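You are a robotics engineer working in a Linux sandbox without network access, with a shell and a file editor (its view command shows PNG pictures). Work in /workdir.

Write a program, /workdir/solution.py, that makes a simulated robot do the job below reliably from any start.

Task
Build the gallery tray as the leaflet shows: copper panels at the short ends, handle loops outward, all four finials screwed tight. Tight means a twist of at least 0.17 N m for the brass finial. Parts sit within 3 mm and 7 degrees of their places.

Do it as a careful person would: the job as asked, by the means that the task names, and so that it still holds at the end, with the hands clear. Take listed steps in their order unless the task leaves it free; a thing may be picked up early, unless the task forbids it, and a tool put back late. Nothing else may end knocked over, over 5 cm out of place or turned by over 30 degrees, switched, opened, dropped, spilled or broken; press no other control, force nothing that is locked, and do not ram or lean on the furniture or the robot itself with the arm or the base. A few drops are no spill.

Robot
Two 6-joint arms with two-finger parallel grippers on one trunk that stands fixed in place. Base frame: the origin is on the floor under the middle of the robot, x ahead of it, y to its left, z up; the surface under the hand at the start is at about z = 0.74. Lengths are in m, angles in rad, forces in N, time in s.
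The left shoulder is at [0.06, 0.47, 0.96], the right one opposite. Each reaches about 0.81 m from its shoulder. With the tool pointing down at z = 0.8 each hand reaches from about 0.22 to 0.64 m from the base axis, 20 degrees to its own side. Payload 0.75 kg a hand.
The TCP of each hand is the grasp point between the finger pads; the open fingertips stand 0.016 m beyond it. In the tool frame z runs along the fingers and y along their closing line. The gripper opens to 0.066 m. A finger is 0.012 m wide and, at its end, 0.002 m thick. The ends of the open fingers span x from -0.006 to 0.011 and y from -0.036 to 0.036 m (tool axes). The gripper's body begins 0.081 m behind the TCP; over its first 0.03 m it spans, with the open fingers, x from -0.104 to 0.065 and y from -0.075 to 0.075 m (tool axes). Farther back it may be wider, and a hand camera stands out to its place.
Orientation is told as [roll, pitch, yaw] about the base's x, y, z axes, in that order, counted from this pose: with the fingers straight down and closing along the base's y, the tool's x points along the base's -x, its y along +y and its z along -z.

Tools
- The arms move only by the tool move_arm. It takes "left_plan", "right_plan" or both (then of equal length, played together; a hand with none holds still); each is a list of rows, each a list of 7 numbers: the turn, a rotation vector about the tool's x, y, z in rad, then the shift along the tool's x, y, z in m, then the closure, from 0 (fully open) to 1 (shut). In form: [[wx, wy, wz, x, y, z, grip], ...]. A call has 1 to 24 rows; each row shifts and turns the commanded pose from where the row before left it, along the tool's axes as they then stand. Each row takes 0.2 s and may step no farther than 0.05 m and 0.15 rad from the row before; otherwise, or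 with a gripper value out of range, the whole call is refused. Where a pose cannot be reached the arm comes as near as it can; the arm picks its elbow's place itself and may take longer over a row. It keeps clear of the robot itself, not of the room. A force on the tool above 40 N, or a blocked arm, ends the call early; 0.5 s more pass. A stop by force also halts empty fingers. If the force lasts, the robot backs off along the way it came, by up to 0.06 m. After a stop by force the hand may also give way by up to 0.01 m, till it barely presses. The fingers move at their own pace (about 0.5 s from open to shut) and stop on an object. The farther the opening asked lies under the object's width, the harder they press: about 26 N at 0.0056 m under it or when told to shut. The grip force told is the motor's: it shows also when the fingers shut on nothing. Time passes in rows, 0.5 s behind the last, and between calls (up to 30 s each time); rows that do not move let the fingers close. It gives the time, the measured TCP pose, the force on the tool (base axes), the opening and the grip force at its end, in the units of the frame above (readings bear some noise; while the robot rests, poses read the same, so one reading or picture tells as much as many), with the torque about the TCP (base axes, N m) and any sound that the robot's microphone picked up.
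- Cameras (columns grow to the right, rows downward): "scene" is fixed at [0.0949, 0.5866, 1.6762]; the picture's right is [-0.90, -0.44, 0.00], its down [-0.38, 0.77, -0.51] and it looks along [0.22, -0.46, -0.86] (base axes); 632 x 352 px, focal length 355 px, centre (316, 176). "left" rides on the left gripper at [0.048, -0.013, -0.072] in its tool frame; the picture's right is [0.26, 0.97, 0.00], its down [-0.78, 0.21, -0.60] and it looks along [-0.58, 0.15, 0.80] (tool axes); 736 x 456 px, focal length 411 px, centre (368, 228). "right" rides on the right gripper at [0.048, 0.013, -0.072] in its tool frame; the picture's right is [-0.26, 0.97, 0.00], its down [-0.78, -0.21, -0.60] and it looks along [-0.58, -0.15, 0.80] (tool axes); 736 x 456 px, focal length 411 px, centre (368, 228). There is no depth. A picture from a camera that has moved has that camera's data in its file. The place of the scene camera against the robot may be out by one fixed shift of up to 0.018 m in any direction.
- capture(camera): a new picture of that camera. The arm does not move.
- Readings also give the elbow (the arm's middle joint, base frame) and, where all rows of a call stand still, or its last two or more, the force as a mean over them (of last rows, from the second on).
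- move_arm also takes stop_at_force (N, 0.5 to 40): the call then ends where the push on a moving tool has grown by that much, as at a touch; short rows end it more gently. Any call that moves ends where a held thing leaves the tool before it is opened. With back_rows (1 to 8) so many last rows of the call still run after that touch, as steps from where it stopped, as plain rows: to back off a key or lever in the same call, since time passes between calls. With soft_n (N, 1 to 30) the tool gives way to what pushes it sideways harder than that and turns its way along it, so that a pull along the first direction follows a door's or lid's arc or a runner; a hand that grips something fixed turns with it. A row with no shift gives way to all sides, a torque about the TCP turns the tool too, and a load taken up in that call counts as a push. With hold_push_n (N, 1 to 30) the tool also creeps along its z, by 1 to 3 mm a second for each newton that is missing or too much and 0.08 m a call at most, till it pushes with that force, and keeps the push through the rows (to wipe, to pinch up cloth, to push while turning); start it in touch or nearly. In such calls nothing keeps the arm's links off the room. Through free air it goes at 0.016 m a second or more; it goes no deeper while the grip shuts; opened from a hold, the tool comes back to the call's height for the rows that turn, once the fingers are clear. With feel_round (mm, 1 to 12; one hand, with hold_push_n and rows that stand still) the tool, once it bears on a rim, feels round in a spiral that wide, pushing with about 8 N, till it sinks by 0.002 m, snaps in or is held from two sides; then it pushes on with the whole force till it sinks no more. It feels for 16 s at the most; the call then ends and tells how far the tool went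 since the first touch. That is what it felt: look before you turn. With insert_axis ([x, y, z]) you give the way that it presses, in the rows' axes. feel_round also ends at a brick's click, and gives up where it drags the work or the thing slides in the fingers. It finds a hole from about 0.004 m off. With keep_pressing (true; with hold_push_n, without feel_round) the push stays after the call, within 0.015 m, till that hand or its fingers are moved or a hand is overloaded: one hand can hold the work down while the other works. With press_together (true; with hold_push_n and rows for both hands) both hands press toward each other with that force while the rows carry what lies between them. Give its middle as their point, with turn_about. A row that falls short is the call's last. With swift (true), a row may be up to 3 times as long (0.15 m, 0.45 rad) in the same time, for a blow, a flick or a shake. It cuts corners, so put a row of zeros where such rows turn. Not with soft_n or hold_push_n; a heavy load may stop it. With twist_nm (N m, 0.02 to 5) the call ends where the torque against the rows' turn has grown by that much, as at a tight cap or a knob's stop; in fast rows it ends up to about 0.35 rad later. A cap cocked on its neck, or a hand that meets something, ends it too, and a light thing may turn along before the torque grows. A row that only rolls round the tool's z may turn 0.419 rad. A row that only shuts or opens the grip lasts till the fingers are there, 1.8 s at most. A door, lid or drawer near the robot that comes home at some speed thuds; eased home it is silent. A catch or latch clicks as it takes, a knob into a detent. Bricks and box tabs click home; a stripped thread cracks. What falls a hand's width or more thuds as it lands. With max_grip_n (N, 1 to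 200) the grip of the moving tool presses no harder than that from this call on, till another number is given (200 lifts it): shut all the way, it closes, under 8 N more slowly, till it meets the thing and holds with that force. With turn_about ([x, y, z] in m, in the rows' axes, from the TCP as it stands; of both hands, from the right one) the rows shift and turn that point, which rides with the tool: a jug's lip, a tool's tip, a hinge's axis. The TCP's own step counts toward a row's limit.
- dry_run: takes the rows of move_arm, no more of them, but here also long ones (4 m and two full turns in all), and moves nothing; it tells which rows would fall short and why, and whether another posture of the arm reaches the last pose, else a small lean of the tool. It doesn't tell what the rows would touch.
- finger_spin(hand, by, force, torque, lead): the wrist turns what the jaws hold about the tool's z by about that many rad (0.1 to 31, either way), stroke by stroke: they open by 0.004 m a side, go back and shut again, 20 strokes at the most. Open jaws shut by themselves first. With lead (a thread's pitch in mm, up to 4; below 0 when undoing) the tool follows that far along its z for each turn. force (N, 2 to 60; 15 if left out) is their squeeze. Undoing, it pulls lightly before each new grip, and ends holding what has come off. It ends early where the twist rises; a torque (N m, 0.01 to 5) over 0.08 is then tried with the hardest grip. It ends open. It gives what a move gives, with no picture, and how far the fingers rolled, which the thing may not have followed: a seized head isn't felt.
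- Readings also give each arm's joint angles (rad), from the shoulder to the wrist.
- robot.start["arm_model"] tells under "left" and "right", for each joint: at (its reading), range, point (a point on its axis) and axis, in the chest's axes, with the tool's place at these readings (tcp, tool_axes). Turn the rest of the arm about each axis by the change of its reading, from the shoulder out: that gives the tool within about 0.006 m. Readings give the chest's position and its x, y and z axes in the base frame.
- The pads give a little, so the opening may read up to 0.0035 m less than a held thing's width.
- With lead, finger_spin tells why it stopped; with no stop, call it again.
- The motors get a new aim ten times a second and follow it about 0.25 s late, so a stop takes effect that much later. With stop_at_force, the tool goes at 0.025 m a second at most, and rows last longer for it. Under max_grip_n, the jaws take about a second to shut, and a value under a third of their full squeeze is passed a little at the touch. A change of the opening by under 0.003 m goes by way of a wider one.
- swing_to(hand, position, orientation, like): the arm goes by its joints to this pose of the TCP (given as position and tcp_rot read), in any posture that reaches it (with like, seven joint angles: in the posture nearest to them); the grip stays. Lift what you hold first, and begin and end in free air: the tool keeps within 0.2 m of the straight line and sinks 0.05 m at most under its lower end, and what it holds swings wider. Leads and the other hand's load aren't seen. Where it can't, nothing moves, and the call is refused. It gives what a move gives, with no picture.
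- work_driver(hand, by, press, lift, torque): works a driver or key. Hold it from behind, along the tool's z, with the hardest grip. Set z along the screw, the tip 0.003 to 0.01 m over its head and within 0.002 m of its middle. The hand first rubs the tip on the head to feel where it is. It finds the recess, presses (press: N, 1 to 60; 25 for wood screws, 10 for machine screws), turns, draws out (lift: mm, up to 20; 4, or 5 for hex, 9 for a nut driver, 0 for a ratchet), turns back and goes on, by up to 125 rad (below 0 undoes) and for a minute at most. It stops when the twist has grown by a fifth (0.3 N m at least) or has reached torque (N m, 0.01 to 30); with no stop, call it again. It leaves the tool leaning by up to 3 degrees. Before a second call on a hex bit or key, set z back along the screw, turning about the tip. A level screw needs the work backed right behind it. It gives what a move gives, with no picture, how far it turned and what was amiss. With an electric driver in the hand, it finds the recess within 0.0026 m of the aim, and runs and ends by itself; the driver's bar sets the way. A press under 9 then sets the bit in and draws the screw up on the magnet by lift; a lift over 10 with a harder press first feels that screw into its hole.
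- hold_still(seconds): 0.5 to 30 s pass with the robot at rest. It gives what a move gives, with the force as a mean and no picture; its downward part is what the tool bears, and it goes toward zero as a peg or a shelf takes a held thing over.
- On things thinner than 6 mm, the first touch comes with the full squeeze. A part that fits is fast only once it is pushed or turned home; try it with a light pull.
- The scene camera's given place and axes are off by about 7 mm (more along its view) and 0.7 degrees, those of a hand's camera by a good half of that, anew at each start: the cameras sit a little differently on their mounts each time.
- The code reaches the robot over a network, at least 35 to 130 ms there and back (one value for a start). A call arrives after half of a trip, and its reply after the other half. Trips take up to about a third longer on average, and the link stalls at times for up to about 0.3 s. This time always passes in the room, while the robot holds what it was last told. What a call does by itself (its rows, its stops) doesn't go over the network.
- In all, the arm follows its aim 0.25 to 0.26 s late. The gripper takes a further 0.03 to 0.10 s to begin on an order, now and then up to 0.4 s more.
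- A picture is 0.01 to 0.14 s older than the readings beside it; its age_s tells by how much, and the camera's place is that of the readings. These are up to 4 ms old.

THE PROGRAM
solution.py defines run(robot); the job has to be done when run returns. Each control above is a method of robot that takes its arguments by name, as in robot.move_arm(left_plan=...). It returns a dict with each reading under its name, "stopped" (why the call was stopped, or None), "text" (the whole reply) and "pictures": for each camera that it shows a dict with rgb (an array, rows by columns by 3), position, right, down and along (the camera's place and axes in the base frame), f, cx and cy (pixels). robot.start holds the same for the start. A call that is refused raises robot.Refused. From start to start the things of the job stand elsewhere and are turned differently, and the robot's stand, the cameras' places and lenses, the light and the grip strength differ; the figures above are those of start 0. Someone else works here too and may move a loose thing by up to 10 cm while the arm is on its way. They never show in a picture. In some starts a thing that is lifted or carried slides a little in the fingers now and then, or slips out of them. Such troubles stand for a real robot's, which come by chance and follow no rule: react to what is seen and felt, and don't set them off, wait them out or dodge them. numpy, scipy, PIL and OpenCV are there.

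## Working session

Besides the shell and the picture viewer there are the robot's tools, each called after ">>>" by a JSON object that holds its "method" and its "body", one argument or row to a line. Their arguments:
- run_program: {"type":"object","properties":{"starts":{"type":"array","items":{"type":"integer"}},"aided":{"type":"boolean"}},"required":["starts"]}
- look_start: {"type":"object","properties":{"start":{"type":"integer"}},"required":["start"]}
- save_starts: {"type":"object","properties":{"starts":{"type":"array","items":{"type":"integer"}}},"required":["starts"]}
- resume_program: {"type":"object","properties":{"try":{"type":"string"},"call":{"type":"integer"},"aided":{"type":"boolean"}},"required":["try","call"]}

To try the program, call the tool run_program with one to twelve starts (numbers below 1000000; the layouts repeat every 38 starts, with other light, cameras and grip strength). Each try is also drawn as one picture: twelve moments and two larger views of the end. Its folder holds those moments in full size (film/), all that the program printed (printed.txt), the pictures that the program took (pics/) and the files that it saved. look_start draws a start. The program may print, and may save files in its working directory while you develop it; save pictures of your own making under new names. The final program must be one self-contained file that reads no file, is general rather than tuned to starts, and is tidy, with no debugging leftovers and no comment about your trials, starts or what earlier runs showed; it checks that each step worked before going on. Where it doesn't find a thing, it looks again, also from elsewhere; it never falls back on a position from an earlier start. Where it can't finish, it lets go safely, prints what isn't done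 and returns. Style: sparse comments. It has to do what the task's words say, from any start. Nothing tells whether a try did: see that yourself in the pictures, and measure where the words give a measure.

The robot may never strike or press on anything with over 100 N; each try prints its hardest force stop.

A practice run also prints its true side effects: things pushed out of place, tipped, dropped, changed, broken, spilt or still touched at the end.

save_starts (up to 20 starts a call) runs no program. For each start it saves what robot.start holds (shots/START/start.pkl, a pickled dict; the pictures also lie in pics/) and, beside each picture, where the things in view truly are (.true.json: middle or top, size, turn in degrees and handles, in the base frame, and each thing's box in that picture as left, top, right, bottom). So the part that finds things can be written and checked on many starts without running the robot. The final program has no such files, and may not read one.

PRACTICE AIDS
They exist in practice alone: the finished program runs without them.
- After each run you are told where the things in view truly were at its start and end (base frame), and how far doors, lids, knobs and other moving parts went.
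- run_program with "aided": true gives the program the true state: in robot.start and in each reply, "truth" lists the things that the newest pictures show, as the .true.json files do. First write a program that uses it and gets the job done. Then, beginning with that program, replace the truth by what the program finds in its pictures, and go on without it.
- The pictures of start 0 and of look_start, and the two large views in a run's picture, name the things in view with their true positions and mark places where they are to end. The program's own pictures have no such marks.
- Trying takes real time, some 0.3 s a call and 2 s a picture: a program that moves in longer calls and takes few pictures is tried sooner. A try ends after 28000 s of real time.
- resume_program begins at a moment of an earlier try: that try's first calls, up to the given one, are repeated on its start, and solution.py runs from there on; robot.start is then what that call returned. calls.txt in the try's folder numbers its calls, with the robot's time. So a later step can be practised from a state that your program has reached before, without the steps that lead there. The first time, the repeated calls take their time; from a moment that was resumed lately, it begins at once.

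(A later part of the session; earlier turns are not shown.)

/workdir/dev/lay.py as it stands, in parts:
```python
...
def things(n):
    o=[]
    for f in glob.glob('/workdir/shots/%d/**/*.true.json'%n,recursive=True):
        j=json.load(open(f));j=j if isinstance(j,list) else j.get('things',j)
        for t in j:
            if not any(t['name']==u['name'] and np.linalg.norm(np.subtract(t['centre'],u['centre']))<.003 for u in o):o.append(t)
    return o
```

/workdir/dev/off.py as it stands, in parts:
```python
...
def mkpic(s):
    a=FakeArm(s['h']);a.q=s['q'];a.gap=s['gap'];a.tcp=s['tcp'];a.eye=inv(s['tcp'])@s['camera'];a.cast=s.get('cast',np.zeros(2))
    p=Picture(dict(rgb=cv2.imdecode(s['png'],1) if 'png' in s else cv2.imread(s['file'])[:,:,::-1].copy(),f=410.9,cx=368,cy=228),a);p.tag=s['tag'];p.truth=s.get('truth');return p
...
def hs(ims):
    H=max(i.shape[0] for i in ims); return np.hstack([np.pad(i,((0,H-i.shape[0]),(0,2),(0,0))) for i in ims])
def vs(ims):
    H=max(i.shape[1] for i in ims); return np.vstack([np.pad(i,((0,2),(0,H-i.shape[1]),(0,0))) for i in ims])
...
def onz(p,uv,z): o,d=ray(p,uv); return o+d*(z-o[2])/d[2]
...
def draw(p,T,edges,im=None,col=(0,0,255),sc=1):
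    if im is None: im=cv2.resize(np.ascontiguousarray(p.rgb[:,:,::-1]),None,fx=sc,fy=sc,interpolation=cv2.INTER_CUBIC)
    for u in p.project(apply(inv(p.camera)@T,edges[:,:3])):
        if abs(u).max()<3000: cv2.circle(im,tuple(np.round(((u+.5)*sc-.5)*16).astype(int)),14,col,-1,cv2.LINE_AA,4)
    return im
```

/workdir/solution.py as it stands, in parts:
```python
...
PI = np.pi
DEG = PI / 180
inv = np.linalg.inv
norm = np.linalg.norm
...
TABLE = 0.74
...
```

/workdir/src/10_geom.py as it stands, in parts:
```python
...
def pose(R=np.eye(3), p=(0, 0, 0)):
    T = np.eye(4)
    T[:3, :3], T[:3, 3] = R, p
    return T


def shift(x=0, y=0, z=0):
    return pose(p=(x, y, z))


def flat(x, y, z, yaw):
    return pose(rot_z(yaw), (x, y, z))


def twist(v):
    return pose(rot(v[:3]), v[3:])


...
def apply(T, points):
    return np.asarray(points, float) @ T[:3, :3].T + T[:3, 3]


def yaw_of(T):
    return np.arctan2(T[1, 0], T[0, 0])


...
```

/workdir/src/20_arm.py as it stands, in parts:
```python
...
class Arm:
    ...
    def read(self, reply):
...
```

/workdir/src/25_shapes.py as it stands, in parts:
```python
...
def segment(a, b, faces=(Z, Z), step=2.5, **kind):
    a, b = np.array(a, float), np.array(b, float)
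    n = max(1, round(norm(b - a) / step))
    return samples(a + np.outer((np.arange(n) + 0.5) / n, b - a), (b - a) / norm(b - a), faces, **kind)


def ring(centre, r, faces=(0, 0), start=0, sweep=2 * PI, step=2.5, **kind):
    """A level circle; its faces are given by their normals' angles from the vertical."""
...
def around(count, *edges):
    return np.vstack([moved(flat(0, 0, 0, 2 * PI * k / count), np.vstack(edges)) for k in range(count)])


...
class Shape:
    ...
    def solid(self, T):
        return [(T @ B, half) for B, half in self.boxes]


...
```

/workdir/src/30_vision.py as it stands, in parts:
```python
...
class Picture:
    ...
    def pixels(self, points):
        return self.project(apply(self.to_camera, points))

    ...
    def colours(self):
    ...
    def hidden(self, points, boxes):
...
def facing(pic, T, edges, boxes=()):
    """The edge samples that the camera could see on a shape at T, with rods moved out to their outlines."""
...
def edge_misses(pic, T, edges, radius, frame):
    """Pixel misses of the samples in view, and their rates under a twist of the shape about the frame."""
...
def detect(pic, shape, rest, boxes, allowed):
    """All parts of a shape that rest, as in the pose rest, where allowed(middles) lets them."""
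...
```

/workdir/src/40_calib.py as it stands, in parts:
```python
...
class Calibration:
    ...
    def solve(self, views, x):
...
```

```bash
cd /workdir; cat src/40_calib.py dev/hooks.py dev/off.py dev/lay.py dev/dump.py tmp/m9.py
```

```text
# ---------------------------------------------------------------- self-calibration on the tray's inlay

def tray_guesses(pic, count=3):
    grey = pic.rgb.min(2)
    ground = cv2.morphologyEx(grey, cv2.MORPH_OPEN, np.ones((7, 7), np.uint8))
    paper = cv2.dilate(ground, np.ones((25, 25), np.uint8)) > 150
    lines = ((grey.astype(int) - ground > 35) & (ground < 90) & ~paper).astype(np.float32)
    cell, half, middle = 0.002, np.array([0.3, 0.4]), np.array([0.43, 0])
    seen = pic.from_above(cv2.blur(lines, (3, 3)), shift(*middle, TABLE + FLOOR), half, cell)
    seen = cv2.GaussianBlur(seen, (0, 0), 2)
    found = []
    for yaw in np.arange(0, PI, 6 * DEG):
        stamp = np.zeros((125, 125), np.float32)
        at = np.round(apply(flat(0, 0, 0, yaw), TRAY.inlay[:, :3])[:, :2] / cell).astype(int) + 62
        stamp[at[:, 1], at[:, 0]] = 1 + (np.abs(TRAY.inlay[:, 3:5]).max(1) > 0.9999)
        _, score, _, where = cv2.minMaxLoc(cv2.filter2D(seen, -1, stamp, borderType=cv2.BORDER_CONSTANT))
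        found.append((score, flat(*(middle - half + np.array(where) * cell), TABLE + FLOOR, yaw)))
    return [T for _, T in sorted(found, key=lambda f: -f[0])[:count]]


def find_inlay(pic, guess=None):
    """A fit of the bare tray that is free in all six ways, or None."""
    def starts():
        if guess is not None:
            yield guess, (3,)
            yield guess, (16, 10, 6, 4)
        aside = (0, 0), (0.012, 0), (-0.012, 0), (0, 0.01), (0, -0.01)
        for step, farther, T in itertools.product(aside, (0, 0.07, -0.07, 0.14, -0.14), tray_guesses(pic)):
            yield shift(*farther * (T - pic.camera)[:3, 3]) @ T @ shift(*step), (16, 12, 9, 6, 4)

    best, free = None, np.array([0.2] * 3 + [0.05] * 3)
    for T, radii in starts():
        T = Fit(pic, T, TRAY.border, T, free, radii).pose
        fit = Fit(pic, T, TRAY.inlay, T, free)
        if fit.count > (best.count if best else 230) and fit.match > 0.6:
            best = fit
            if fit.match > 0.8:
                break
    return best


class Calibration:
    """Joint offsets, feet and camera mounts of both arms, from views of the tray."""

    SPREAD = np.array([0.03, 0.012, 0.025, 0.06, 0.05, 0.07] + [0.007, 0.007, 1e-5] + [0.004] * 3
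                      + [0.0045] * 3 + [0.005] * 3)
    NOISE = np.diag([0.0007] * 3 + [0.0002] * 3) ** 2

    def __init__(self, arms):
        self.arms, self.views = arms, []
        self.x = np.zeros(36)
        self.cost = 0.0

    def tray(self, x=None, place=-1):
        px, py, yaw = (self.x if x is None else x)[36:].reshape(-1, 3)[place]
        return flat(px, py, TABLE + FLOOR, yaw)

    def solve(self, views, x):
        prior = 1 / np.r_[self.SPREAD, self.SPREAD, np.full(len(x) - 36, 100.0)] ** 2
        for _ in range(4):
            H, g, cost = np.diag(prior), -prior * x, prior @ x ** 2
            for arm, q, T, weight, place in views:
                own = np.arange(18) + 18 * self.arms.index(arm)

                def miss(y):
                    arm.calibrate(y[own])
                    return untwist(inv(arm.true_pose(q) @ arm.eye @ T) @ self.tray(y, place))

                r, J = miss(x), np.zeros((6, len(x)))
                for i in [*own, *range(36 + 3 * place, 39 + 3 * place)]:
                    J[:, i] = (miss(x + 1e-5 * (np.arange(len(x)) == i)) - r) / 1e-5
                H += J.T @ weight @ J
                g -= J.T @ weight @ r
                cost += r @ weight @ r
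            step = np.linalg.solve(H, g)
            x, cost = x + step, cost - step @ g
            if np.abs(step).max() < 0.002:
                break
        return x, cost

    def add(self, pic):
        found = find_inlay(pic, self.tray() if self.views else None)
        if found is None:
            return False
        half_turn = flat(0, 0, 0, PI * (found.pose[1, 0] < 0))
        seen, count = found.pose @ half_turn, len(self.views)
        turn = np.kron(np.eye(2), half_turn[:3, :3])
        weight = inv(0.1 * turn @ inv(found.information) @ turn + self.NOISE)
        options = [self.x] * bool(self.views) + [np.r_[self.x, seen[:2, 3], yaw_of(seen)]]
        for x in options:  # the second option: the tray has been moved
            views = self.views + [(pic.arm, pic.q, pic.to_camera @ seen, weight, (len(x) - 39) // 3)]
            x, cost = self.solve(views, x)
            if cost < self.cost + 50:
                self.views, self.x, self.cost = views, x, cost
                break
        for i, arm in enumerate(self.arms):
            arm.calibrate(self.x[18 * i:18 * i + 18])
        return len(self.views) > count


def view_pose(arm, target, distance, yaw, tilt, roll=0, row=170):
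    """A tool pose whose camera sees the target between the open fingers, at that picture row."""
    T = tool((0, 0, 0), yaw, tilt, roll)
    ray = np.array([0, (row - 228) / 411, 1])
    T[:3, 3] = target - apply(T @ arm.eye, distance * ray / norm(ray))
    return T


def calibration_poses(arm, centre):
    """Views of the tray over a wide range of the wrist's joints."""
    heading = np.arctan2(*(centre - arm.shoulder)[1::-1])
    options = []
    for yaw, tilt, roll, distance in itertools.product(range(-160, 161, 20), range(-35, 36, 10), range(-30, 31, 15),
                                                       (0.23, 0.28)):
        T = view_pose(arm, centre, distance, heading + yaw * DEG, tilt * DEG, roll * DEG)
        if T[2, 3] > TABLE + 0.125 and T[0, 3] < centre[0] + 0.06 and arm.reaches(T, 0.01):
            options.append((arm.motors(T), tilt, T))
    wanted = [(0, 0.8, 0), (0.4, 1.5, 0.6), (-0.4, 1.0, 1.3), (0.3, 1.1, 2.2), (-0.3, 1.6, 0.3), (0.4, 0.9, -0.5),
              (-0.3, 1.4, -1.3), (0, 1.0, -2.2)]
    return [min(options, key=lambda o: norm((o[0][3:] - w) * [1, 1, 1.5]) + 0.012 * max(0, -o[1]))[2] for w in wanted]

# ---- dev hooks
import pickle, os, time, copy
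np.set_printoptions(precision=2, suppress=True, linewidth=200)
_LOGF = open('log.txt', 'a', buffering=1)
CALLS = []
def log(*a): print('[%d]' % len(CALLS), *a, file=_LOGF)
class Rec:
    def __init__(s, robot):
        s._r = robot; s.start = robot.start; s.Refused = robot.Refused; s.f = open('calls.pkl', 'wb'); s.n = 0
        pickle.dump(robot.start, s.f)
    def __getattr__(s, k):
        def f(**kw):
            try: r = getattr(s._r, k)(**kw)
            except s.Refused as e:
                pickle.dump((k, kw, str(e)), s.f); s.f.flush(); log('REFUSED', k, e); raise
            c = dict(r); c['pictures'] = {n: {a: b for a, b in p.items() if a != 'rgb'} for n, p in r['pictures'].items()}
            CALLS.append(k); pickle.dump((k, kw, c), s.f); s.f.flush()
            if r.get('truth'): s.truth = r['truth']
            ex = {a: b for a, b in c.items() if not a.startswith(('left_', 'right_', 'chest', 'left joints', 'right joints')) and a not in ('pictures', 'truth', 'text', 'time', 'taken') and b}
            if ex: log('  reply', k, ex)
            return r
        return f
SHOTS = []
def shot(arm, tag):
    p = arm.look(); SHOTS.append(dict(tag=tag, h=arm.name, png=cv2.imencode('.png', p.rgb)[1], camera=p.camera, tcp=p.tcp, gap=p.gap, q=p.q, truth=arm.robot.__dict__.get('truth')))
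    pickle.dump(SHOTS, open('shots.pkl', 'wb')); return p
def go(a, T): return a.follow(a.arc(a.true_pose(a.goal), T))
def park(a): return tool((0.33, 0.42 * a.side, 0.93))
def setup(robot):
    robot = Rec(robot); arms = [Arm(robot, 'left'), Arm(robot, 'right')]; cal = Calibration(arms)
    for a in arms: a.get_in_step(park(a))
    for a in arms:
        c = cal.tray()[:3, 3] if cal.views else np.array([.42, 0, .75])
        go(a, view_pose(a, c, .33, -a.side * 70 * DEG, 15 * DEG)); t = time.process_time(); log('first', cal.add(a.look()), time.process_time() - t)
        for T in calibration_poses(a, cal.tray()[:3, 3]):
            go(a, T); t = time.process_time(); ok = cal.add(shot(a, 'cal')); log(a.name, ok, a.q, round(cal.cost, 1), cal.x[36:] * 1e3, round(time.process_time() - t, 2))
        log(cal.x[:36].reshape(2,18) * 1e3); go(a, park(a))
    return robot, arms, cal
import pickle,sys,glob,os
exec(''.join(open(f).read() for f in sorted(glob.glob('/workdir/src/*.py'))))
np.set_printoptions(precision=2, suppress=True, linewidth=200)
class FakeArm:
    def __init__(s,name): s.name=name; s.side=1 if name=='left' else -1
def mkpic(s):
    a=FakeArm(s['h']);a.q=s['q'];a.gap=s['gap'];a.tcp=s['tcp'];a.eye=inv(s['tcp'])@s['camera'];a.cast=s.get('cast',np.zeros(2))
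    p=Picture(dict(rgb=cv2.imdecode(s['png'],1) if 'png' in s else cv2.imread(s['file'])[:,:,::-1].copy(),f=410.9,cx=368,cy=228),a);p.tag=s['tag'];p.truth=s.get('truth');return p
def rect(p,F,half,cell,step=0.005):
    im=np.ascontiguousarray(p.from_above(p.rgb,F,half,cell)[:,:,::-1]); o=im.copy()
    for ax in (0,1):
        n=int(half[ax]/step)
        for k in range(-n,n+1):
            c=int(round((k*step+half[ax])/cell))
            if ax==0: cv2.line(o,(c,0),(c,9999),(0,0,255),1); cv2.putText(im,'%g'%round(k*step*1e3,1),(c+1,10),0,.35,(255,255,0),1);cv2.putText(o,'%g'%round(k*step*1e3,1),(c+1,10),0,.35,(255,255,0),1)
            else: cv2.line(o,(0,c),(9999,c),(0,0,255),1); cv2.putText(im,'%g'%round(k*step*1e3,1),(0,c-1),0,.35,(255,255,0),1);cv2.putText(o,'%g'%round(k*step*1e3,1),(0,c-1),0,.35,(255,255,0),1)
    return cv2.addWeighted(im,.7,o,.3,0)
def hs(ims):
    H=max(i.shape[0] for i in ims); return np.hstack([np.pad(i,((0,H-i.shape[0]),(0,2),(0,0))) for i in ims])
def vs(ims):
    H=max(i.shape[1] for i in ims); return np.vstack([np.pad(i,((0,2),(0,H-i.shape[1]),(0,0))) for i in ims])
def ray(p,uv): d=p.camera[:3,:3]@np.r_[(np.array(uv)-p.centre)/p.f,1]; return p.camera[:3,3],d/norm(d)
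def tri(obs):
    A=np.zeros((3,3));b=np.zeros(3)
    for p,uv in obs:
        o,d=ray(p,uv);M=np.eye(3)-np.outer(d,d);A+=M;b+=M@o
    X=np.linalg.solve(A,b);return X,[norm(np.cross(X-ray(p,uv)[0],ray(p,uv)[1]))*1e3 for p,uv in obs]
def onz(p,uv,z): o,d=ray(p,uv); return o+d*(z-o[2])/d[2]
def calls(run):
    f=open(run+'/calls.pkl','rb');o=[]
    while 1:
        try:o.append(pickle.load(f))
        except Exception:return o
class FakeRobot:
    def __init__(s,start): s.start=start
def draw(p,T,edges,im=None,col=(0,0,255),sc=1):
    if im is None: im=cv2.resize(np.ascontiguousarray(p.rgb[:,:,::-1]),None,fx=sc,fy=sc,interpolation=cv2.INTER_CUBIC)
    for u in p.project(apply(inv(p.camera)@T,edges[:,:3])):
        if abs(u).max()<3000: cv2.circle(im,tuple(np.round(((u+.5)*sc-.5)*16).astype(int)),14,col,-1,cv2.LINE_AA,4)
    return im
import json,glob,numpy as np,cv2
def things(n):
    o=[]
    for f in glob.glob('/workdir/shots/%d/**/*.true.json'%n,recursive=True):
        j=json.load(open(f));j=j if isinstance(j,list) else j.get('things',j)
        for t in j:
            if not any(t['name']==u['name'] and np.linalg.norm(np.subtract(t['centre'],u['centre']))<.003 for u in o):o.append(t)
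    return o
import pickle,cv2,sys,os,shutil
S=pickle.load(open(sys.argv[1]+'/shots.pkl','rb'));shutil.rmtree('tmp/s',ignore_errors=True);os.makedirs('tmp/s')
for i,s in enumerate(S): cv2.imwrite('tmp/s/%03d_%s.png'%(i,s['tag']),cv2.imdecode(s['png'],1)[:,:,::-1])
exec(open('dev/off.py').read())
import collections
for st in sys.argv[1:]:
    S=pickle.load(open('runs/011_start%s/shots.pkl'%st,'rb'));W=pickle.load(open('runs/011_start%s/cal.pkl'%st,'rb'))[0];tr={}
    for s in S:
        for t in s['truth']: tr[t['name'],tuple(t['centre'])]=t
    res=collections.defaultdict(list);tt=collections.Counter();out=[]
    allowed=lambda m:(np.abs(apply(inv(W),m)[:,:2])>[.15,.09]).any(1)
    for i,s in enumerate(S):
        if s['tag']!='survey':continue
        p=mkpic(s)
        for sh in(POST,COPPER,BRASS,RAIL,HANDLE,FINIAL):
            t=time.time();F=detect(p,sh,shift(z=TABLE+.012*('panel' in sh.name)),TRAY.solid(W),allowed);tt[sh.name]+=time.time()-t
            for f in F:
                m=apply(f.pose,sh.middle);k=[k for k in tr if sh.name in k[0] and norm(m-k[1])<.015];out.append((i,sh.name,f.pose,f.match,f.seen))
                res[k[0] if k else ('?'+sh.name,tuple(np.round(m[:2]/2,2)*2))].append('%d:%d/%d/%d%s'%(i,f.match*100,f.colour*100,f.seen*100,'(%.0f,%.0f)'%tuple((m-k[0][1])[:2]*1e3) if k else ''))
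    print(st,{k:round(v,1) for k,v in tt.items()});pickle.dump(out,open('tmp/det%s.pkl'%st,'wb'))
    for k in list(tr)[1:]+[k for k in res if k not in tr]:print(' ',k[0][-9:],np.array(k[1][:2]),*res[k])
```

View /workdir/start0/pics/000_scene.png

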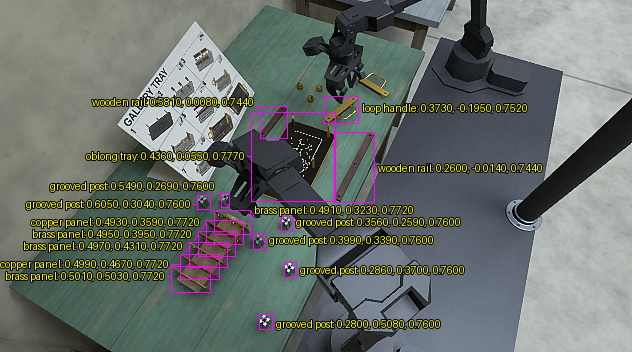

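```bash
cd /workdir; cat dev/e8.py; echo ------; cat dev/e9.py; echo -----; cat dev/e5.py; ls runs/011_start39; cat dev/grid.py; python3 -c "
exec(open('dev/lay.py').read())
for t in things(0): print(t)
"
```

```text
def run(robot):
    robot,(L,R),cal=setup(robot);W=cal.tray();pickle.dump((W,cal.x,L.mount,R.mount),open('cal.pkl','wb'))
    pickle.dump(robot.capture(camera='scene'),open('scene.pkl','wb'))
    for a in (L,R):
        for x,y in ((.26,.05),(.27,.28),(.29,.5),(.45,.5),(.45,.28),(.58,.05),(.6,.28),(.6,.48)):
            c=np.array([x+W[0,3]-.43,y*a.side+W[1,3],.76]);h=np.arctan2(*(c-a.shoulder)[1::-1]);o=[]
            for t in range(-20,31,10):
                T=view_pose(a,c,.29,h,t*DEG,row=130)
                if a.reaches(T,.01) and T[2,3]>.88 and .2<T[0,3]<W[0,3]+.08:o.append((abs(t),T))
            if o: go(a,min(o,key=lambda v:v[0])[1]);shot(a,'survey')
        go(a,park(a))
    a=R;go(a,tool((.26,-.05,.88),PI/2))
    for x in (.25,.23,.22,.21,.2):
        for roll in (0,8):
            T=tool((x,-.05,.757),PI/2,0,roll*DEG);A=shift(z=.1)@T;P=[a.aim,A]+[shift(z=z)@T for z in(.05,.03,.02,.015,.01,.005,0,-.005,-.01)]
            r=robot.dry_run(right_plan=[[*untwist(inv(p)@q).tolist(),.5] for p,q in zip(P,P[1:])]);log(x,roll,r['text'][:330])
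------
def run(robot):
    import re
    a=Arm(robot,'right');b=Arm(robot,'left');b.get_in_step(park(b));a.get_in_step(tool((.3,-.1,.92),PI/4));out=[]
    for yaw,tilt,roll in [(90,0,0),(90,0,-8),(90,0,-15),(90,0,8),(90,0,15),(90,15,0),(90,-15,0),(90,30,0),(70,0,0),(45,0,0),(0,0,0),(0,20,0),(0,35,0),(0,-15,0),(135,0,0),(170,0,0)]:
        for x in np.arange(.18,.335,.015):
            T=tool((x,-.1,.73),yaw*DEG,tilt*DEG,roll*DEG);Z=np.r_[.22,np.arange(.16,-.001,-.008)];P=[a.aim]+[shift(z=z)@T for z in Z]
            t=robot.dry_run(right_plan=[[*untwist(inv(p)@q).tolist(),0.] for p,q in zip(P,P[1:])])['text']
            m=re.search(r'\(row (\d+): (.*?); short by ([\d.]+)',t)
            out.append((yaw,tilt,roll,x,.73+Z[int(m[1])-1]+float(m[3]) if m else 0,t))
        log(yaw,tilt,roll,[round(o[4]*1e3) for o in out[-11:]])
    pickle.dump(out,open('out.pkl','wb'))
-----
def run(robot):
    truth=robot.start['truth']
    robot,(L,R),cal=setup(robot);W=cal.tray();pickle.dump((W,L.errors,R.errors,L.mount,R.mount),open('cal.pkl','wb'))
    mode={436:0,362:1,373:2}[round(truth[0]['centre'][0]*1000)]
    def orbit(a,c,tag,views):
        for d,y,t in views:
            T=view_pose(a,np.array(c),d,y*DEG,t*DEG,row=130)
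            if a.reaches(T):
                go(a,shift(z=max(0,.86-T[2,3]))@T);a.move(T);shot(a,tag);a.move(shift(z=max(0,.86-T[2,3]))@T)
            else: log('unreach',tag,d,y,t)
    def grab(a,T,tag,gap=.045):
        go(a,shift(z=.09)@T);a.fingers(gap);a.move(shift(z=.03)@T);a.settle(shift(z=.03)@T,.001);a.move(T,.01);a.settle(T,.001);shot(a,tag+'_pre');a.fingers(0);log(tag,'gap',a.gap,a.reply[a.name+'_grasp_force'],untwist(inv(T)@a.tcp)*1e3);shot(a,tag+'_grip')
        a.move(shift(z=.06)@T);shot(a,tag+'_up');log('up',a.gap,a.force,(a.tcp-T)[:3,3]*1e3);a.move(T,.01);a.fingers(gap);a.move(shift(z=.1)@T);a.fingers(OPEN)
    if mode==0:
        orbit(L,(.286,.37,.77),'post',((.125,-90,0),(.125,-28,-20),(.14,30,15)))
        orbit(L,(.491,.323,.775),'panel',((.14,87,0),(.17,87,20),(.15,10,-10)))
        grab(L,tool((.286,.37,.781),-28*DEG),'post')
        grab(L,tool((.356,.259,.778),-98*DEG,25*DEG),'postt')
        grab(L,tool((.491,.323,.789),-3*DEG),'panel',.025)
        go(L,park(L))
        orbit(R,(.495,-.328,.755),'finial',((.12,0,0),(.14,10,30),(.125,-60,-20)))
        orbit(R,(.333,-.371,.75),'handle',((.16,-107,-10),(.17,-17,20),(.17,73,25),(.16,73,-15)))
        orbit(R,(.26,-.13,.745),'rail',((.13,90,0),(.13,0,15),(.25,0,-10)))
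        grab(R,tool((.26,-.014,.758),90*DEG),'rail')
        grab(R,tool((.495,-.328,.762),0),'finial')
        for a in(L,R):
            go(a,tool((.33,.45*a.side,.9),a.side*20*DEG))
            for g in(.066,.045,.02,.003): a.fingers(g);log(g,a.gap);shot(a,'fingers')
    if mode==1:
        a=L;rng=np.random.default_rng(1)
        for p in ([.36,.13,.87],[.45,.06,.85]):
            T=tool(p,-PI/2);go(a,T)
            for i in range(4): a.send([a.aim]);log('zero',(a.tcp-T)[:3,3]*1e3,(a.q-a.goal)*1e3)
            for i in range(6): a.follow(a.line(shift(z=.015)@T,.01)+a.line(T,.005,shift(z=.015)@T));log('cycle',(a.tcp-T)[:3,3]*1e3,(a.q-a.goal)*1e3)
            for i in range(5):
                T=tool(p+rng.uniform(-.004,.004,3),-PI/2);a.follow(a.line(shift(z=.015)@T,.01)+a.line(T,.005,shift(z=.015)@T));o=[]
                for k in range(7): o.append((a.tcp-T)[:3,3]*1e3);a.settle(T,0,1)
                log('settle',*[x.round(1) for x in o])
    if mode==2:
        a=L;T=tool(apply(W,(.125,.0625,.034)),yaw_of(W)-PI)
        go(a,shift(z=.07)@T);a.fingers(.03);a.move(T,.01);a.settle(T,.001);shot(a,'stud');a.fingers(0);log('stud gap',a.gap)
        for i in range(1,9):
            a.move(shift(y=.01*i,x=.002*i)@T,.005);log('drag',(a.tcp-T)[:3,3]*1e3,a.force,a.gap)
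        a.fingers(.03);a.move(shift(z=.09)@a.tcp);a.fingers(OPEN);shot(a,'after');go(a,park(a))
cal.pkl
calls.pkl
calls.txt
film
film.png
log.txt
pics
printed.txt
scene.pkl
shots.pkl
solution.py
import sys,cv2,numpy as np,os
out=sys.argv[1]; nc=int(sys.argv[2]); sc=float(sys.argv[3]); ims=[]
for f in sys.argv[4:]:
    im=cv2.imread(f); im=cv2.resize(im,(int(736*sc),int(456*sc)),interpolation=cv2.INTER_AREA if sc<1 else cv2.INTER_CUBIC)
    cv2.putText(im,os.path.basename(f)[:-4],(5,18),0,0.55,(0,0,255),2); ims.append(im)
while len(ims)%nc: ims.append(ims[0]*0)
cv2.imwrite(out,np.vstack([np.hstack(ims[i:i+nc]) for i in range(0,len(ims),nc)]))
{'name': 'oblong tray', 'centre': [0.436, 0.055, 0.777], 'size': [0.294, 0.169, 0.075], 'yaw': 93.0, 'tilt': 0, 'foot_top_z': [0.74, 0.815], 'box': [251, 112, 335, 201]}
{'name': 'grooved post', 'centre': [0.286, 0.37, 0.76], 'size': [0.02, 0.02, 0.04], 'yaw': -118.0, 'tilt': 0, 'foot_top_z': [0.74, 0.78], 'box': [284, 262, 296, 277]}
{'name': 'grooved post', 'centre': [0.399, 0.339, 0.76], 'size': [0.02, 0.02, 0.04], 'yaw': -22.0, 'tilt': 0, 'foot_top_z': [0.74, 0.78], 'box': [253, 234, 265, 249]}
{'name': 'grooved post', 'centre': [0.605, 0.304, 0.76], 'size': [0.02, 0.02, 0.04], 'yaw': -97.0, 'tilt': 0, 'foot_top_z': [0.74, 0.78], 'box': [197, 195, 210, 209]}
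{'name': 'grooved post', 'centre': [0.28, 0.508, 0.76], 'size': [0.02, 0.02, 0.04], 'yaw': 172.0, 'tilt': 0, 'foot_top_z': [0.74, 0.78], 'box': [259, 314, 272, 329]}
{'name': 'grooved post', 'centre': [0.549, 0.269, 0.76], 'size': [0.02, 0.02, 0.04], 'yaw': 44.0, 'tilt': 0, 'foot_top_z': [0.74, 0.78], 'box': [221, 193, 229, 207]}
{'name': 'grooved post', 'centre': [0.356, 0.259, 0.76], 'size': [0.02, 0.02, 0.04], 'yaw': 82.0, 'tilt': 0, 'foot_top_z': [0.74, 0.78], 'box': [281, 216, 292, 231]}
{'name': 'brass panel', 'centre': [0.501, 0.503, 0.772], 'size': [0.112, 0.003, 0.039], 'yaw': -3.0, 'tilt': 0, 'foot_top_z': [0.752, 0.791], 'box': [171, 266, 210, 292]}
{'name': 'brass panel', 'centre': [0.497, 0.431, 0.772], 'size': [0.112, 0.003, 0.039], 'yaw': -3.0, 'tilt': 0, 'foot_top_z': [0.752, 0.791], 'box': [189, 242, 227, 267]}
{'name': 'brass panel', 'centre': [0.495, 0.395, 0.772], 'size': [0.112, 0.003, 0.039], 'yaw': -3.0, 'tilt': 0, 'foot_top_z': [0.752, 0.791], 'box': [198, 231, 235, 256]}
{'name': 'brass panel', 'centre': [0.491, 0.323, 0.772], 'size': [0.112, 0.003, 0.039], 'yaw': -3.0, 'tilt': 0, 'foot_top_z': [0.752, 0.791], 'box': [214, 210, 250, 234]}
{'name': 'copper panel', 'centre': [0.499, 0.467, 0.772], 'size': [0.112, 0.003, 0.039], 'yaw': -3.0, 'tilt': 0, 'foot_top_z': [0.752, 0.791], 'box': [180, 254, 219, 279]}
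{'name': 'copper panel', 'centre': [0.493, 0.359, 0.772], 'size': [0.112, 0.003, 0.039], 'yaw': -3.0, 'tilt': 0, 'foot_top_z': [0.752, 0.791], 'box': [206, 220, 243, 244]}
{'name': 'wooden rail', 'centre': [0.26, -0.014, 0.744], 'size': [0.274, 0.022, 0.009], 'yaw': -90.0, 'tilt': 0, 'foot_top_z': [0.74, 0.749], 'box': [334, 132, 374, 202]}
{'name': 'wooden rail', 'centre': [0.581, 0.008, 0.744], 'size': [0.274, 0.022, 0.009], 'yaw': -93.0, 'tilt': 0, 'foot_top_z': [0.74, 0.749], 'box': [260, 106, 287, 138]}
{'name': 'loop handle', 'centre': [0.373, -0.195, 0.752], 'size': [0.063, 0.149, 0.023], 'yaw': 161.0, 'tilt': 0, 'foot_top_z': [0.74, 0.763], 'box': [324, 96, 358, 123]}
```

```bash
cd /workdir; export OMP_NUM_THREADS=1; cat > tmp/n1.py <<'E'
exec(open('dev/off.py').read())
S=pickle.load(open('runs/008_start0/shots.pkl','rb'))
print([(i,s['tag']) for i,s in enumerate(S) if s['tag']!='cal'])
ims=[]
for i,s in enumerate(S):
    if s['tag']=='handle':
        p=mkpic(s);F=detect(p,HANDLE,shift(z=TABLE),[],lambda m:m[:,0]>0)
        im=np.ascontiguousarray(p.rgb[:,:,::-1])
        for f in F:
            print(i,f.pose[:3,3]*1e3,yaw_of(f.pose)/DEG,f.match,f.seen)
            draw(p,f.pose,facing(p,f.pose,HANDLE.edges,HANDLE.solid(f.pose)),im)
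        ims.append(im)
while len(ims)<4: ims.append(ims[0]*0)
cv2.imwrite('tmp/a.png',vs([hs(ims[:2]),hs(ims[2:4])]))
E
rm -f tmp/a.png; python3 tmp/n1.py
```

```text
[(16, 'post'), (17, 'post'), (18, 'post'), (19, 'panel'), (20, 'panel'), (21, 'panel'), (22, 'post_pre'), (23, 'post_grip'), (24, 'post_up'), (25, 'postt_pre'), (26, 'postt_grip'), (27, 'postt_up'), (28, 'panel_pre'), (29, 'panel_grip'), (30, 'panel_up'), (31, 'finial'), (32, 'finial'), (33, 'handle'), (34, 'handle'), (35, 'handle'), (36, 'handle'), (37, 'rail'), (38, 'rail'), (39, 'rail'), (40, 'rail_pre'), (41, 'rail_grip'), (42, 'rail_up'), (43, 'finial_pre'), (44, 'finial_grip'), (45, 'finial_up'), (46, 'fingers'), (47, 'fingers'), (48, 'fingers'), (49, 'fingers'), (50, 'fingers'), (51, 'fingers'), (52, 'fingers'), (53, 'fingers')]
33 [ 335.5  -351.85  738.87] -17.391121953564163 0.7290322580645161 0.7715736040609137
34 [ 342.79 -355.03  740.61] 162.4628655356826 0.6312056737588653 0.7419354838709677
35 [434.72 -89.88 739.54] -176.3981572767816 0.5515151515151515 1.0
36 [ 392.71 -199.74  740.21] 70.22168158394614 0.75 0.4349775784753363
36 [ 340.08 -351.46  738.92] 162.4277720044816 0.5693430656934306 0.6473429951690821
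```

View /workdir/tmp/a.png

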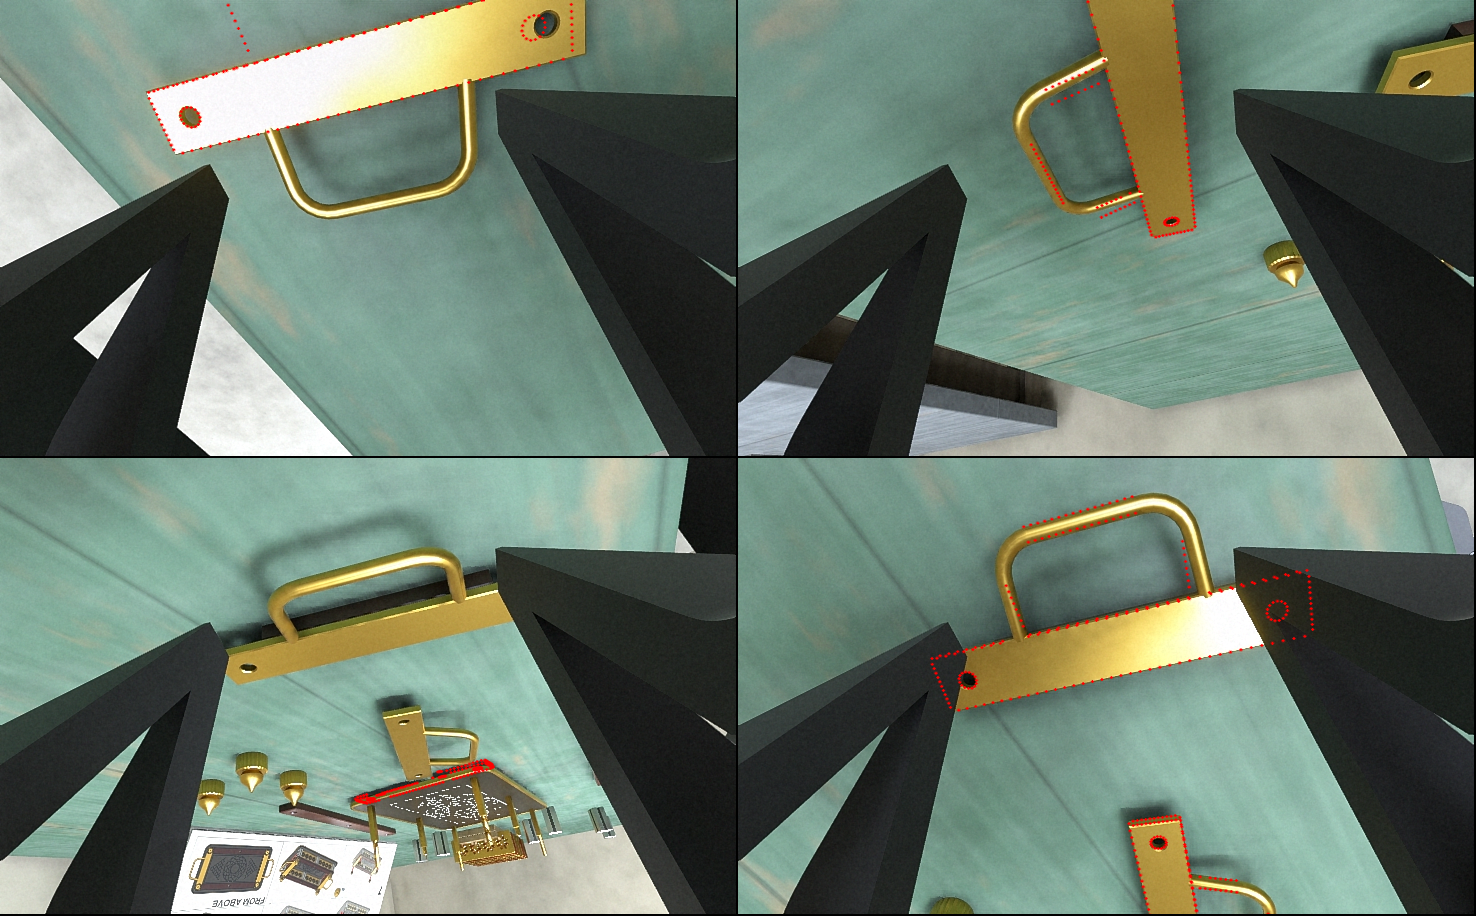

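```bash
cd /workdir; export OMP_NUM_THREADS=1; cat > tmp/n2.py <<'E'
exec(open('dev/off.py').read())
S=pickle.load(open('runs/008_start0/shots.pkl','rb'))
P={i:mkpic(S[i]) for i in (33,34,35,36)}
for i,uvs in {33:[(190,117),(547,24),(147,93),(175,153),(585,54)],34:[(433,221),(414,237),(458,230)],35:[(248,210),(234,226)],36:[(230,222)]}.items():
    for uv in uvs: print(i,uv,onz(P[i],uv,.752)*1e3,onz(P[i],uv,.756)*1e3)
def crop(i,x0,y0,x1,y1,sc=3): return cv2.resize(np.ascontiguousarray(P[i].rgb[y0:y1,x0:x1,::-1]),None,fx=sc,fy=sc,interpolation=cv2.INTER_CUBIC)
g=lambda im:(255*(im/255.)**.6).astype(np.uint8)
cv2.imwrite('tmp/a.png',g(vs([crop(35,210,70,520,230,4),hs([crop(35,360,230,500,330,5),crop(34,630,30,736,110,5)])])))
E
rm -f tmp/a.png; python3 tmp/n2.py
```

```text
33 (190, 117) [ 276.51 -333.29  752.  ] [ 278.63 -333.52  756.  ]
33 (547, 24) [ 399.04 -371.69  752.  ] [ 397.93 -370.91  756.  ]
33 (147, 93) [ 268.81 -318.61  752.  ] [ 271.13 -319.23  756.  ]
33 (175, 153) [ 261.74 -340.6   752.  ] [ 264.25 -340.64  756.  ]
33 (585, 54) [ 406.53 -386.77  752.  ] [ 405.21 -385.59  756.  ]
34 (433, 221) [ 403.09 -374.03  752.  ] [ 397.28 -372.29  756.  ]
34 (414, 237) [ 411.03 -389.04  752.  ] [ 404.97 -386.81  756.  ]
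34 (458, 230) [ 420.05 -366.24  752.  ] [ 413.69 -364.76  756.  ]
35 (248, 210) [ 404.46 -364.33  752.  ] [ 399.95 -368.79  756.  ]
35 (234, 226) [ 420.36 -357.98  752.  ] [ 415.26 -362.67  756.  ]
36 (230, 222) [ 398.88 -370.25  752.  ] [ 396.59 -370.71  756.  ]
```

View /workdir/tmp/a.png

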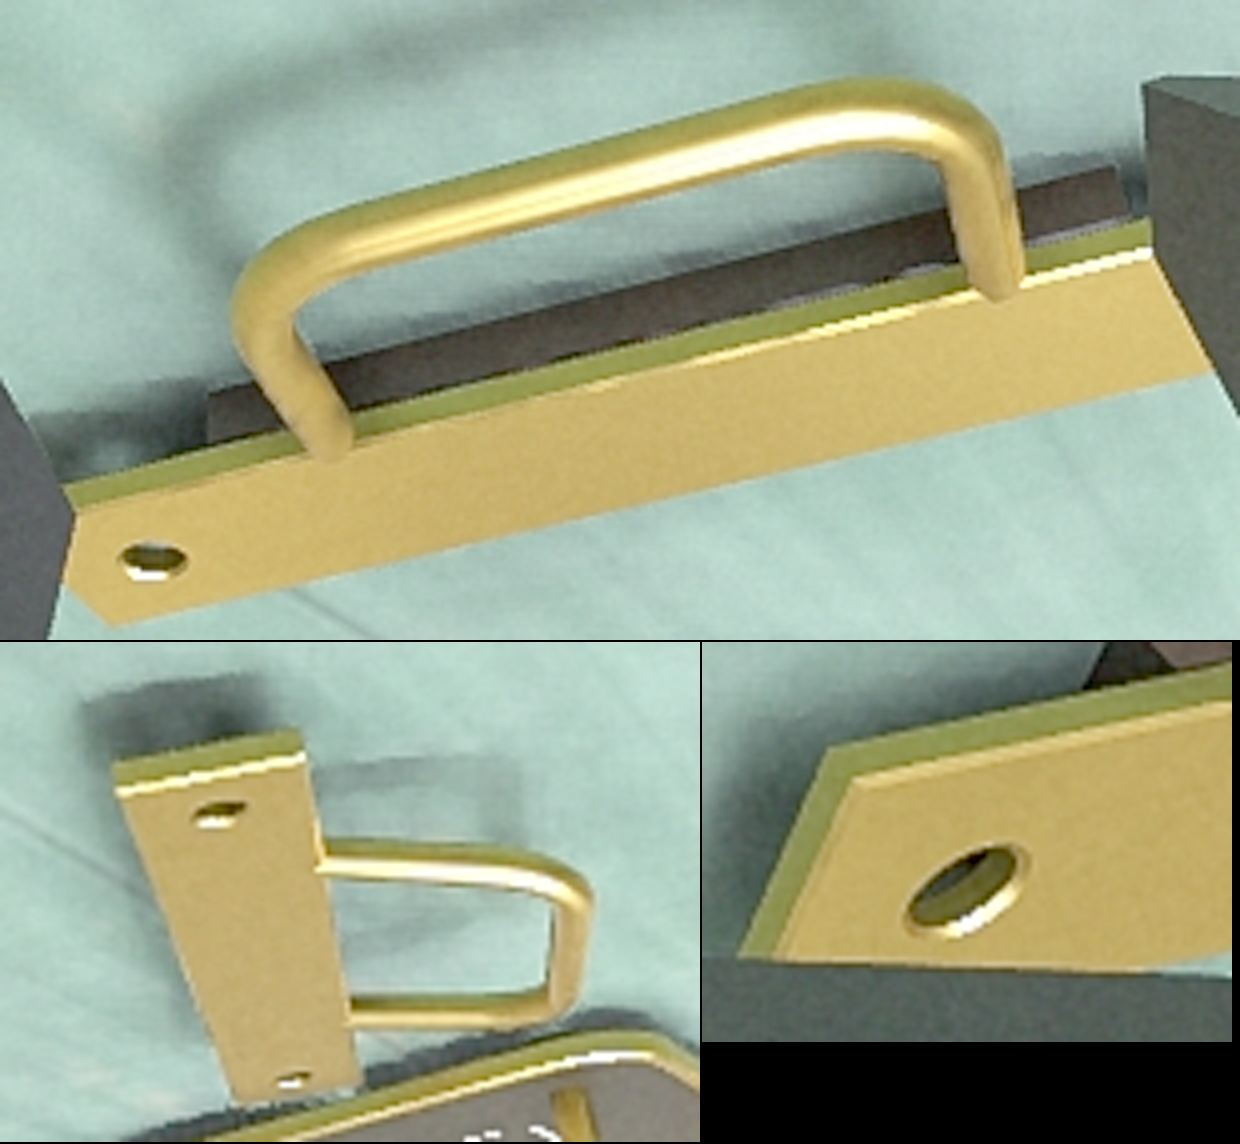

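```bash
cd /workdir; export OMP_NUM_THREADS=1; cat > dev/parfit.py <<'E'
def parfit(fn,par,obs,spread,radii=(8,6,4,3,2,2,1.5,1.5),sp=3.0):
    """fn(par)->(edges,boxes); obs = [[pic,T]]; each picture has its own pose"""
    names=list(par);x=np.array([par[k] for k in names],float);x0=x.copy();n=len(x);acc=np.zeros((len(obs),6))
    for r in radii:
        H=np.diag(np.r_[np.full(n,1/sp**2),np.tile(1/spread**2,len(obs))]);g=-np.diag(H)*np.r_[x-x0,acc.ravel()];st=[]
        E,B=fn(dict(zip(names,x)));Es=[fn(dict(zip(names,x+.01*np.eye(n)[k])))[0] for k in range(n)]
        for j,(p,T) in enumerate(obs):
            def outl(e):
                v=apply(inv(T),p.camera[:3,3])-e[:,:3];a=np.cross(e[:,3:6],v);return e[:,:3]+a/norm(a,axis=1)[:,None]*e[:,12:13],v
            Q,v=outl(E);ok=(((E[:,6:9]*v).sum(1)>0)|((E[:,9:12]*v).sum(1)>0))&~p.hidden(apply(T,Q),[(T@b,h) for b,h in B])&p.at(p.clear,p.pixels(apply(T,Q)))
            e=np.c_[Q,E[:,3:]][ok];d,J=edge_misses(p,T,e,r,T)
            Jp=np.stack([((outl(Ek)[0]-Q)[ok]*J[:,3:]).sum(1)/.01 for Ek in Es],1)
            A=np.zeros((len(d),len(g)));A[:,:n]=Jp;A[:,n+6*j:n+6*j+6]=J;w=np.clip(1-(d/r)**2,0,1)**2
            H+=A.T@(A*w[:,None]);g+=A.T@(w*d);st.append((abs(d)<.8).mean())
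        s=np.linalg.solve(H,g);x+=s[:n];acc+=s[n:].reshape(-1,6)
        for j,o in enumerate(obs):o[1]=o[1]@twist(s[n+6*j:n+6*j+6])
    sd=np.sqrt(np.diag(inv(H)))[:n];print(np.array(st));print({k:'%.2f(%.2f)'%(v,s) for k,v,s in zip(names,x,sd)})
    return dict(zip(names,x))
def seg(a,b,n,faces=(Z,Z),**k):
    return segment(a,b,faces,norm(np.subtract(a,b))/n,**k)
def rng(c,r,n,faces=(0,0),start=0,sweep=2*PI,**k): return ring(c,r,faces,start,sweep,sweep*r/n,**k)
def rodn(a,b,r,n): return np.vstack([seg(a,b,n,(Z,-Z),radius=s*r) for s in (1,-1)])
E
cat > tmp/n3.py <<'E'
exec(open('dev/off.py').read());exec(open('dev/parfit.py').read())
S=pickle.load(open('runs/008_start0/shots.pkl','rb'))
def fn(q):
    a,b,t,top=q['a'],q['b'],q['t'],13
    E=[around(2,seg((1-a,b,top),(a-1,b,top),40,(Z,Y)),seg((a,1-b,top),(a,b-1,top),12,(Z,X)),seg((1-a,b,top-t),(a-1,b,top-t),40,(-Z,Y)),seg((a,1-b,top-t),(a,b-1,top-t),12,(-Z,X)),rng((62.5,0,top),q['r'],20))]
    E+=[rodn((s*q['x0'],15,q['z0']),(s*q['x1'],30,q['z1']),q['rr'],12) for s in(1,-1)]+[rodn((-17,q['y2'],q['z2']),(17,q['y2'],q['z2']),q['rr'],16)]
    E+=[around(2,seg((-48,q['bb'],q['bz']),(48,q['bb'],q['bz']),20,(Y,-Z)))]+[seg((s*q['ba'],q['bb'],q['bz']+.5),(s*q['ba'],q['bb'],q['bz']+3),5,(Y,Y)) for s in(1,-1)]
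    return np.vstack(E),[box(a,b,top-t,top)]
obs=[[mkpic(S[i]),flat(.3381,-.3522,.7435,162.5*DEG)] for i in(33,34,35,36)]+[[mkpic(S[i]),flat(.3915,-.2015,.742,70.5*DEG)] for i in (35,36)]
q=parfit(fn,dict(a=74.5,b=12,t=4,r=4,x0=32,x1=32,z0=13,z1=17,y2=48,z2=20.5,rr=2.5,bb=10,bz=0,ba=50),obs,np.array([.005,.005,.02,.003,.003,.003]),(12,10,8,6,4,3,2,2,1.5,1.5))
E,B=fn(q);ims=[]
for p,T in obs: print(T[:3,3]*1e3)
for p,T in obs[:4]: ims.append(draw(p,T,facing(p,T,E,[(T@b,h) for b,h in B]))[:300,100:620])
cv2.imwrite('tmp/a.png',vs([hs(ims[:2]),hs(ims[2:4])]))
E
rm -f tmp/a.png; python3 tmp/n3.py
```

```text
[0.86 0.66 0.68 0.64 0.73 0.88]
{'a': '74.43(0.11)', 'b': '11.66(0.03)', 't': '3.71(0.11)', 'r': '3.60(0.05)', 'x0': '34.23(0.10)', 'x1': '32.47(0.10)', 'z0': '11.92(0.20)', 'z1': '15.11(0.21)', 'y2': '47.18(0.10)', 'z2': '18.94(0.19)', 'rr': '1.62(0.03)', 'bb': '13.40(0.26)', 'bz': '2.94(0.30)', 'ba': '48.56(0.26)'}
[ 338.09 -352.26  742.04]
[ 339.23 -353.88  742.51]
[ 337.89 -353.08  744.79]
[ 337.91 -352.16  742.3 ]
[ 393.07 -201.79  743.5 ]
[ 391.1  -203.69  744.75]
```

View /workdir/tmp/a.png

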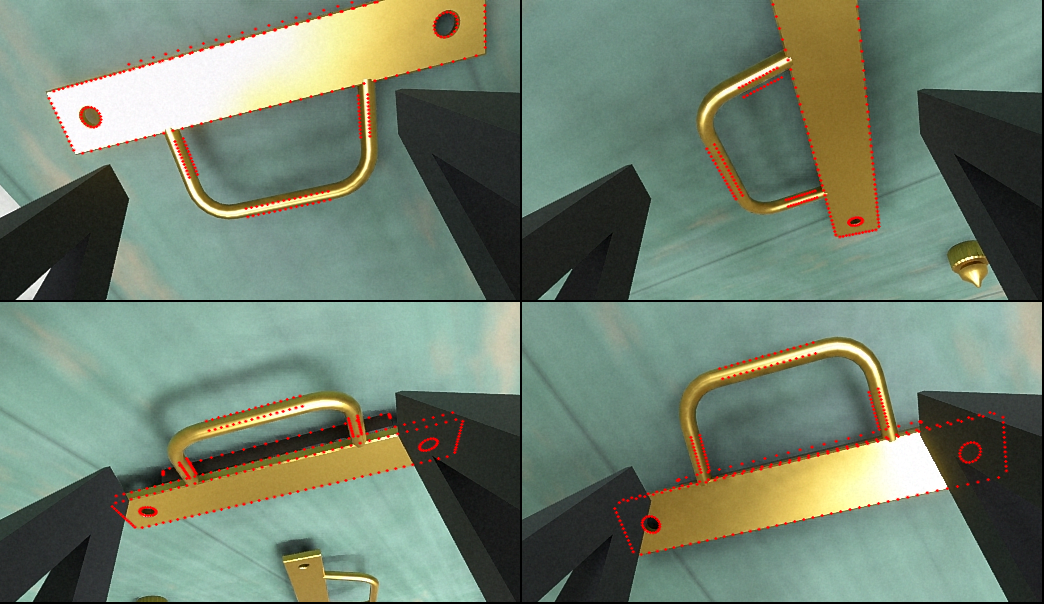

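```bash
cd /workdir; export OMP_NUM_THREADS=1; cat > tmp/n4.py <<'E'
exec(open('tmp/n3.py').read().split('obs=[')[0])
def chrom(p):
    m=(p.colours['brass']).astype(np.float32)*200;p.clear;p.soft=np.dstack([cv2.GaussianBlur(m,(0,0),.8)]*3);return p
obs=[[chrom(mkpic(S[i])),flat(.3381,-.3522,.7425,162.5*DEG)] for i in(33,34,35,36)]+[[chrom(mkpic(S[i])),flat(.3925,-.2025,.743,70.5*DEG)] for i in (35,36)]
q=parfit(fn,dict(a=74.5,b=12,t=4,r=4,x0=35,x1=35,z0=12,z1=15,y2=48,z2=19,rr=2.8,bb=10,bz=0,ba=50),obs,np.array([.005,.005,.02,.003,.003,.003]),(8,6,4,3,2,2,1.5,1.5))
for p,T in obs: print(T[:3,3]*1e3)
E,B=fn(dict(a=74.5,b=11.8,t=3.8,r=3.7,x0=35,x1=35,z0=12,z1=15,y2=48,z2=19,rr=2.8,bb=10,bz=0,ba=50));E=E[:248]
for st in (39,75):
    S=pickle.load(open('runs/011_start%s/shots.pkl'%st,'rb'))
    for i,n,T,m,s in pickle.load(open('tmp/det%s.pkl'%st,'rb')):
        p=mkpic(S[i])
        if n=='handle' and s>.6 and T[1,3]<0:
            sp=np.array([1e-5,1e-5,.02,.003,.003,.003]);e=facing(p,T,E,[(T@b,h) for b,h in B]);f=max((Fit(p,shift(*((p.camera-T)[:3,3]*dz/(p.camera-T)[2,3]))@T@shift(z=-.001),e,T,sp,(4,3,2,1.5,1.5)) for dz in (-.002,0,.002,.004,.006)),key=lambda f:f.match)
            print(st,i,n,f.pose[:3,3]*1e3,round(f.match,2),round(f.seen,2),f.doubt[5]*1e3)
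        if n=='rail' and s>.8:
            sp=np.array([1e-5,1e-5,.02,.003,.003,.003]);e=facing(p,T,RAIL.edges,RAIL.solid(T));f=max((Fit(p,shift(*((p.camera-T)[:3,3]*dz/(p.camera-T)[2,3]))@T,e,T,sp,(4,3,2,1.5,1.5)) for dz in (-.002,0,.002,.004,.006)),key=lambda f:f.match)
            print(st,i,n,f.pose[:3,3]*1e3,round(f.match,2),round(f.seen,2),f.doubt[5]*1e3)
E
python3 tmp/n4.py
```

```text
[0.69 0.93 0.5  0.74 0.64 0.67]
{'a': '74.50(0.13)', 'b': '12.03(0.04)', 't': '3.93(0.16)', 'r': '2.93(0.06)', 'x0': '35.52(0.10)', 'x1': '33.83(0.10)', 'z0': '12.27(0.19)', 'z1': '15.44(0.20)', 'y2': '45.80(0.11)', 'z2': '18.74(0.23)', 'rr': '2.80(0.02)', 'bb': '10.17(0.17)', 'bz': '0.56(0.44)', 'ba': '50.00(3.00)'}
[ 337.9  -352.25  742.14]
[ 337.38 -353.43  742.47]
[ 338.49 -352.23  743.86]
[ 337.58 -352.34  742.25]
[ 394.05 -198.37  742.14]
[ 391.69 -202.47  742.56]
39 16 rail [295.81 -74.19 739.4 ] 0.8 0.9 0.44782877523283626
39 16 handle [ 408.27 -349.68  740.34] 0.73 1.0 0.8432597821708895
39 21 rail [604.32 -63.2  739.97] 0.64 0.97 0.32239680256442976
39 24 rail [295.6  -74.07 740.05] 0.83 1.0 0.4068227715093919
39 25 handle [ 409.38 -349.92  739.3 ] 0.75 1.0 0.6446751160966624
75 16 rail [354.88  91.86 739.83] 0.84 1.0 0.32498218151766695
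75 16 handle [ 419.01 -214.04  741.21] 0.74 1.0 0.8673681107685968
75 24 rail [354.81  92.27 739.75] 0.78 1.0 0.47066974106571813
75 25 handle [ 466.35 -414.54  741.76] 0.85 0.96 0.6042705507473171
75 25 handle [ 420.22 -215.17  740.63] 0.54 0.93 0.6725134223062424
75 26 handle [ 470.22 -415.06  737.43] 0.73 1.0 0.693446842468043
75 27 handle [ 469.37 -415.03  735.43] 0.97 0.66 1.344506666121894
```

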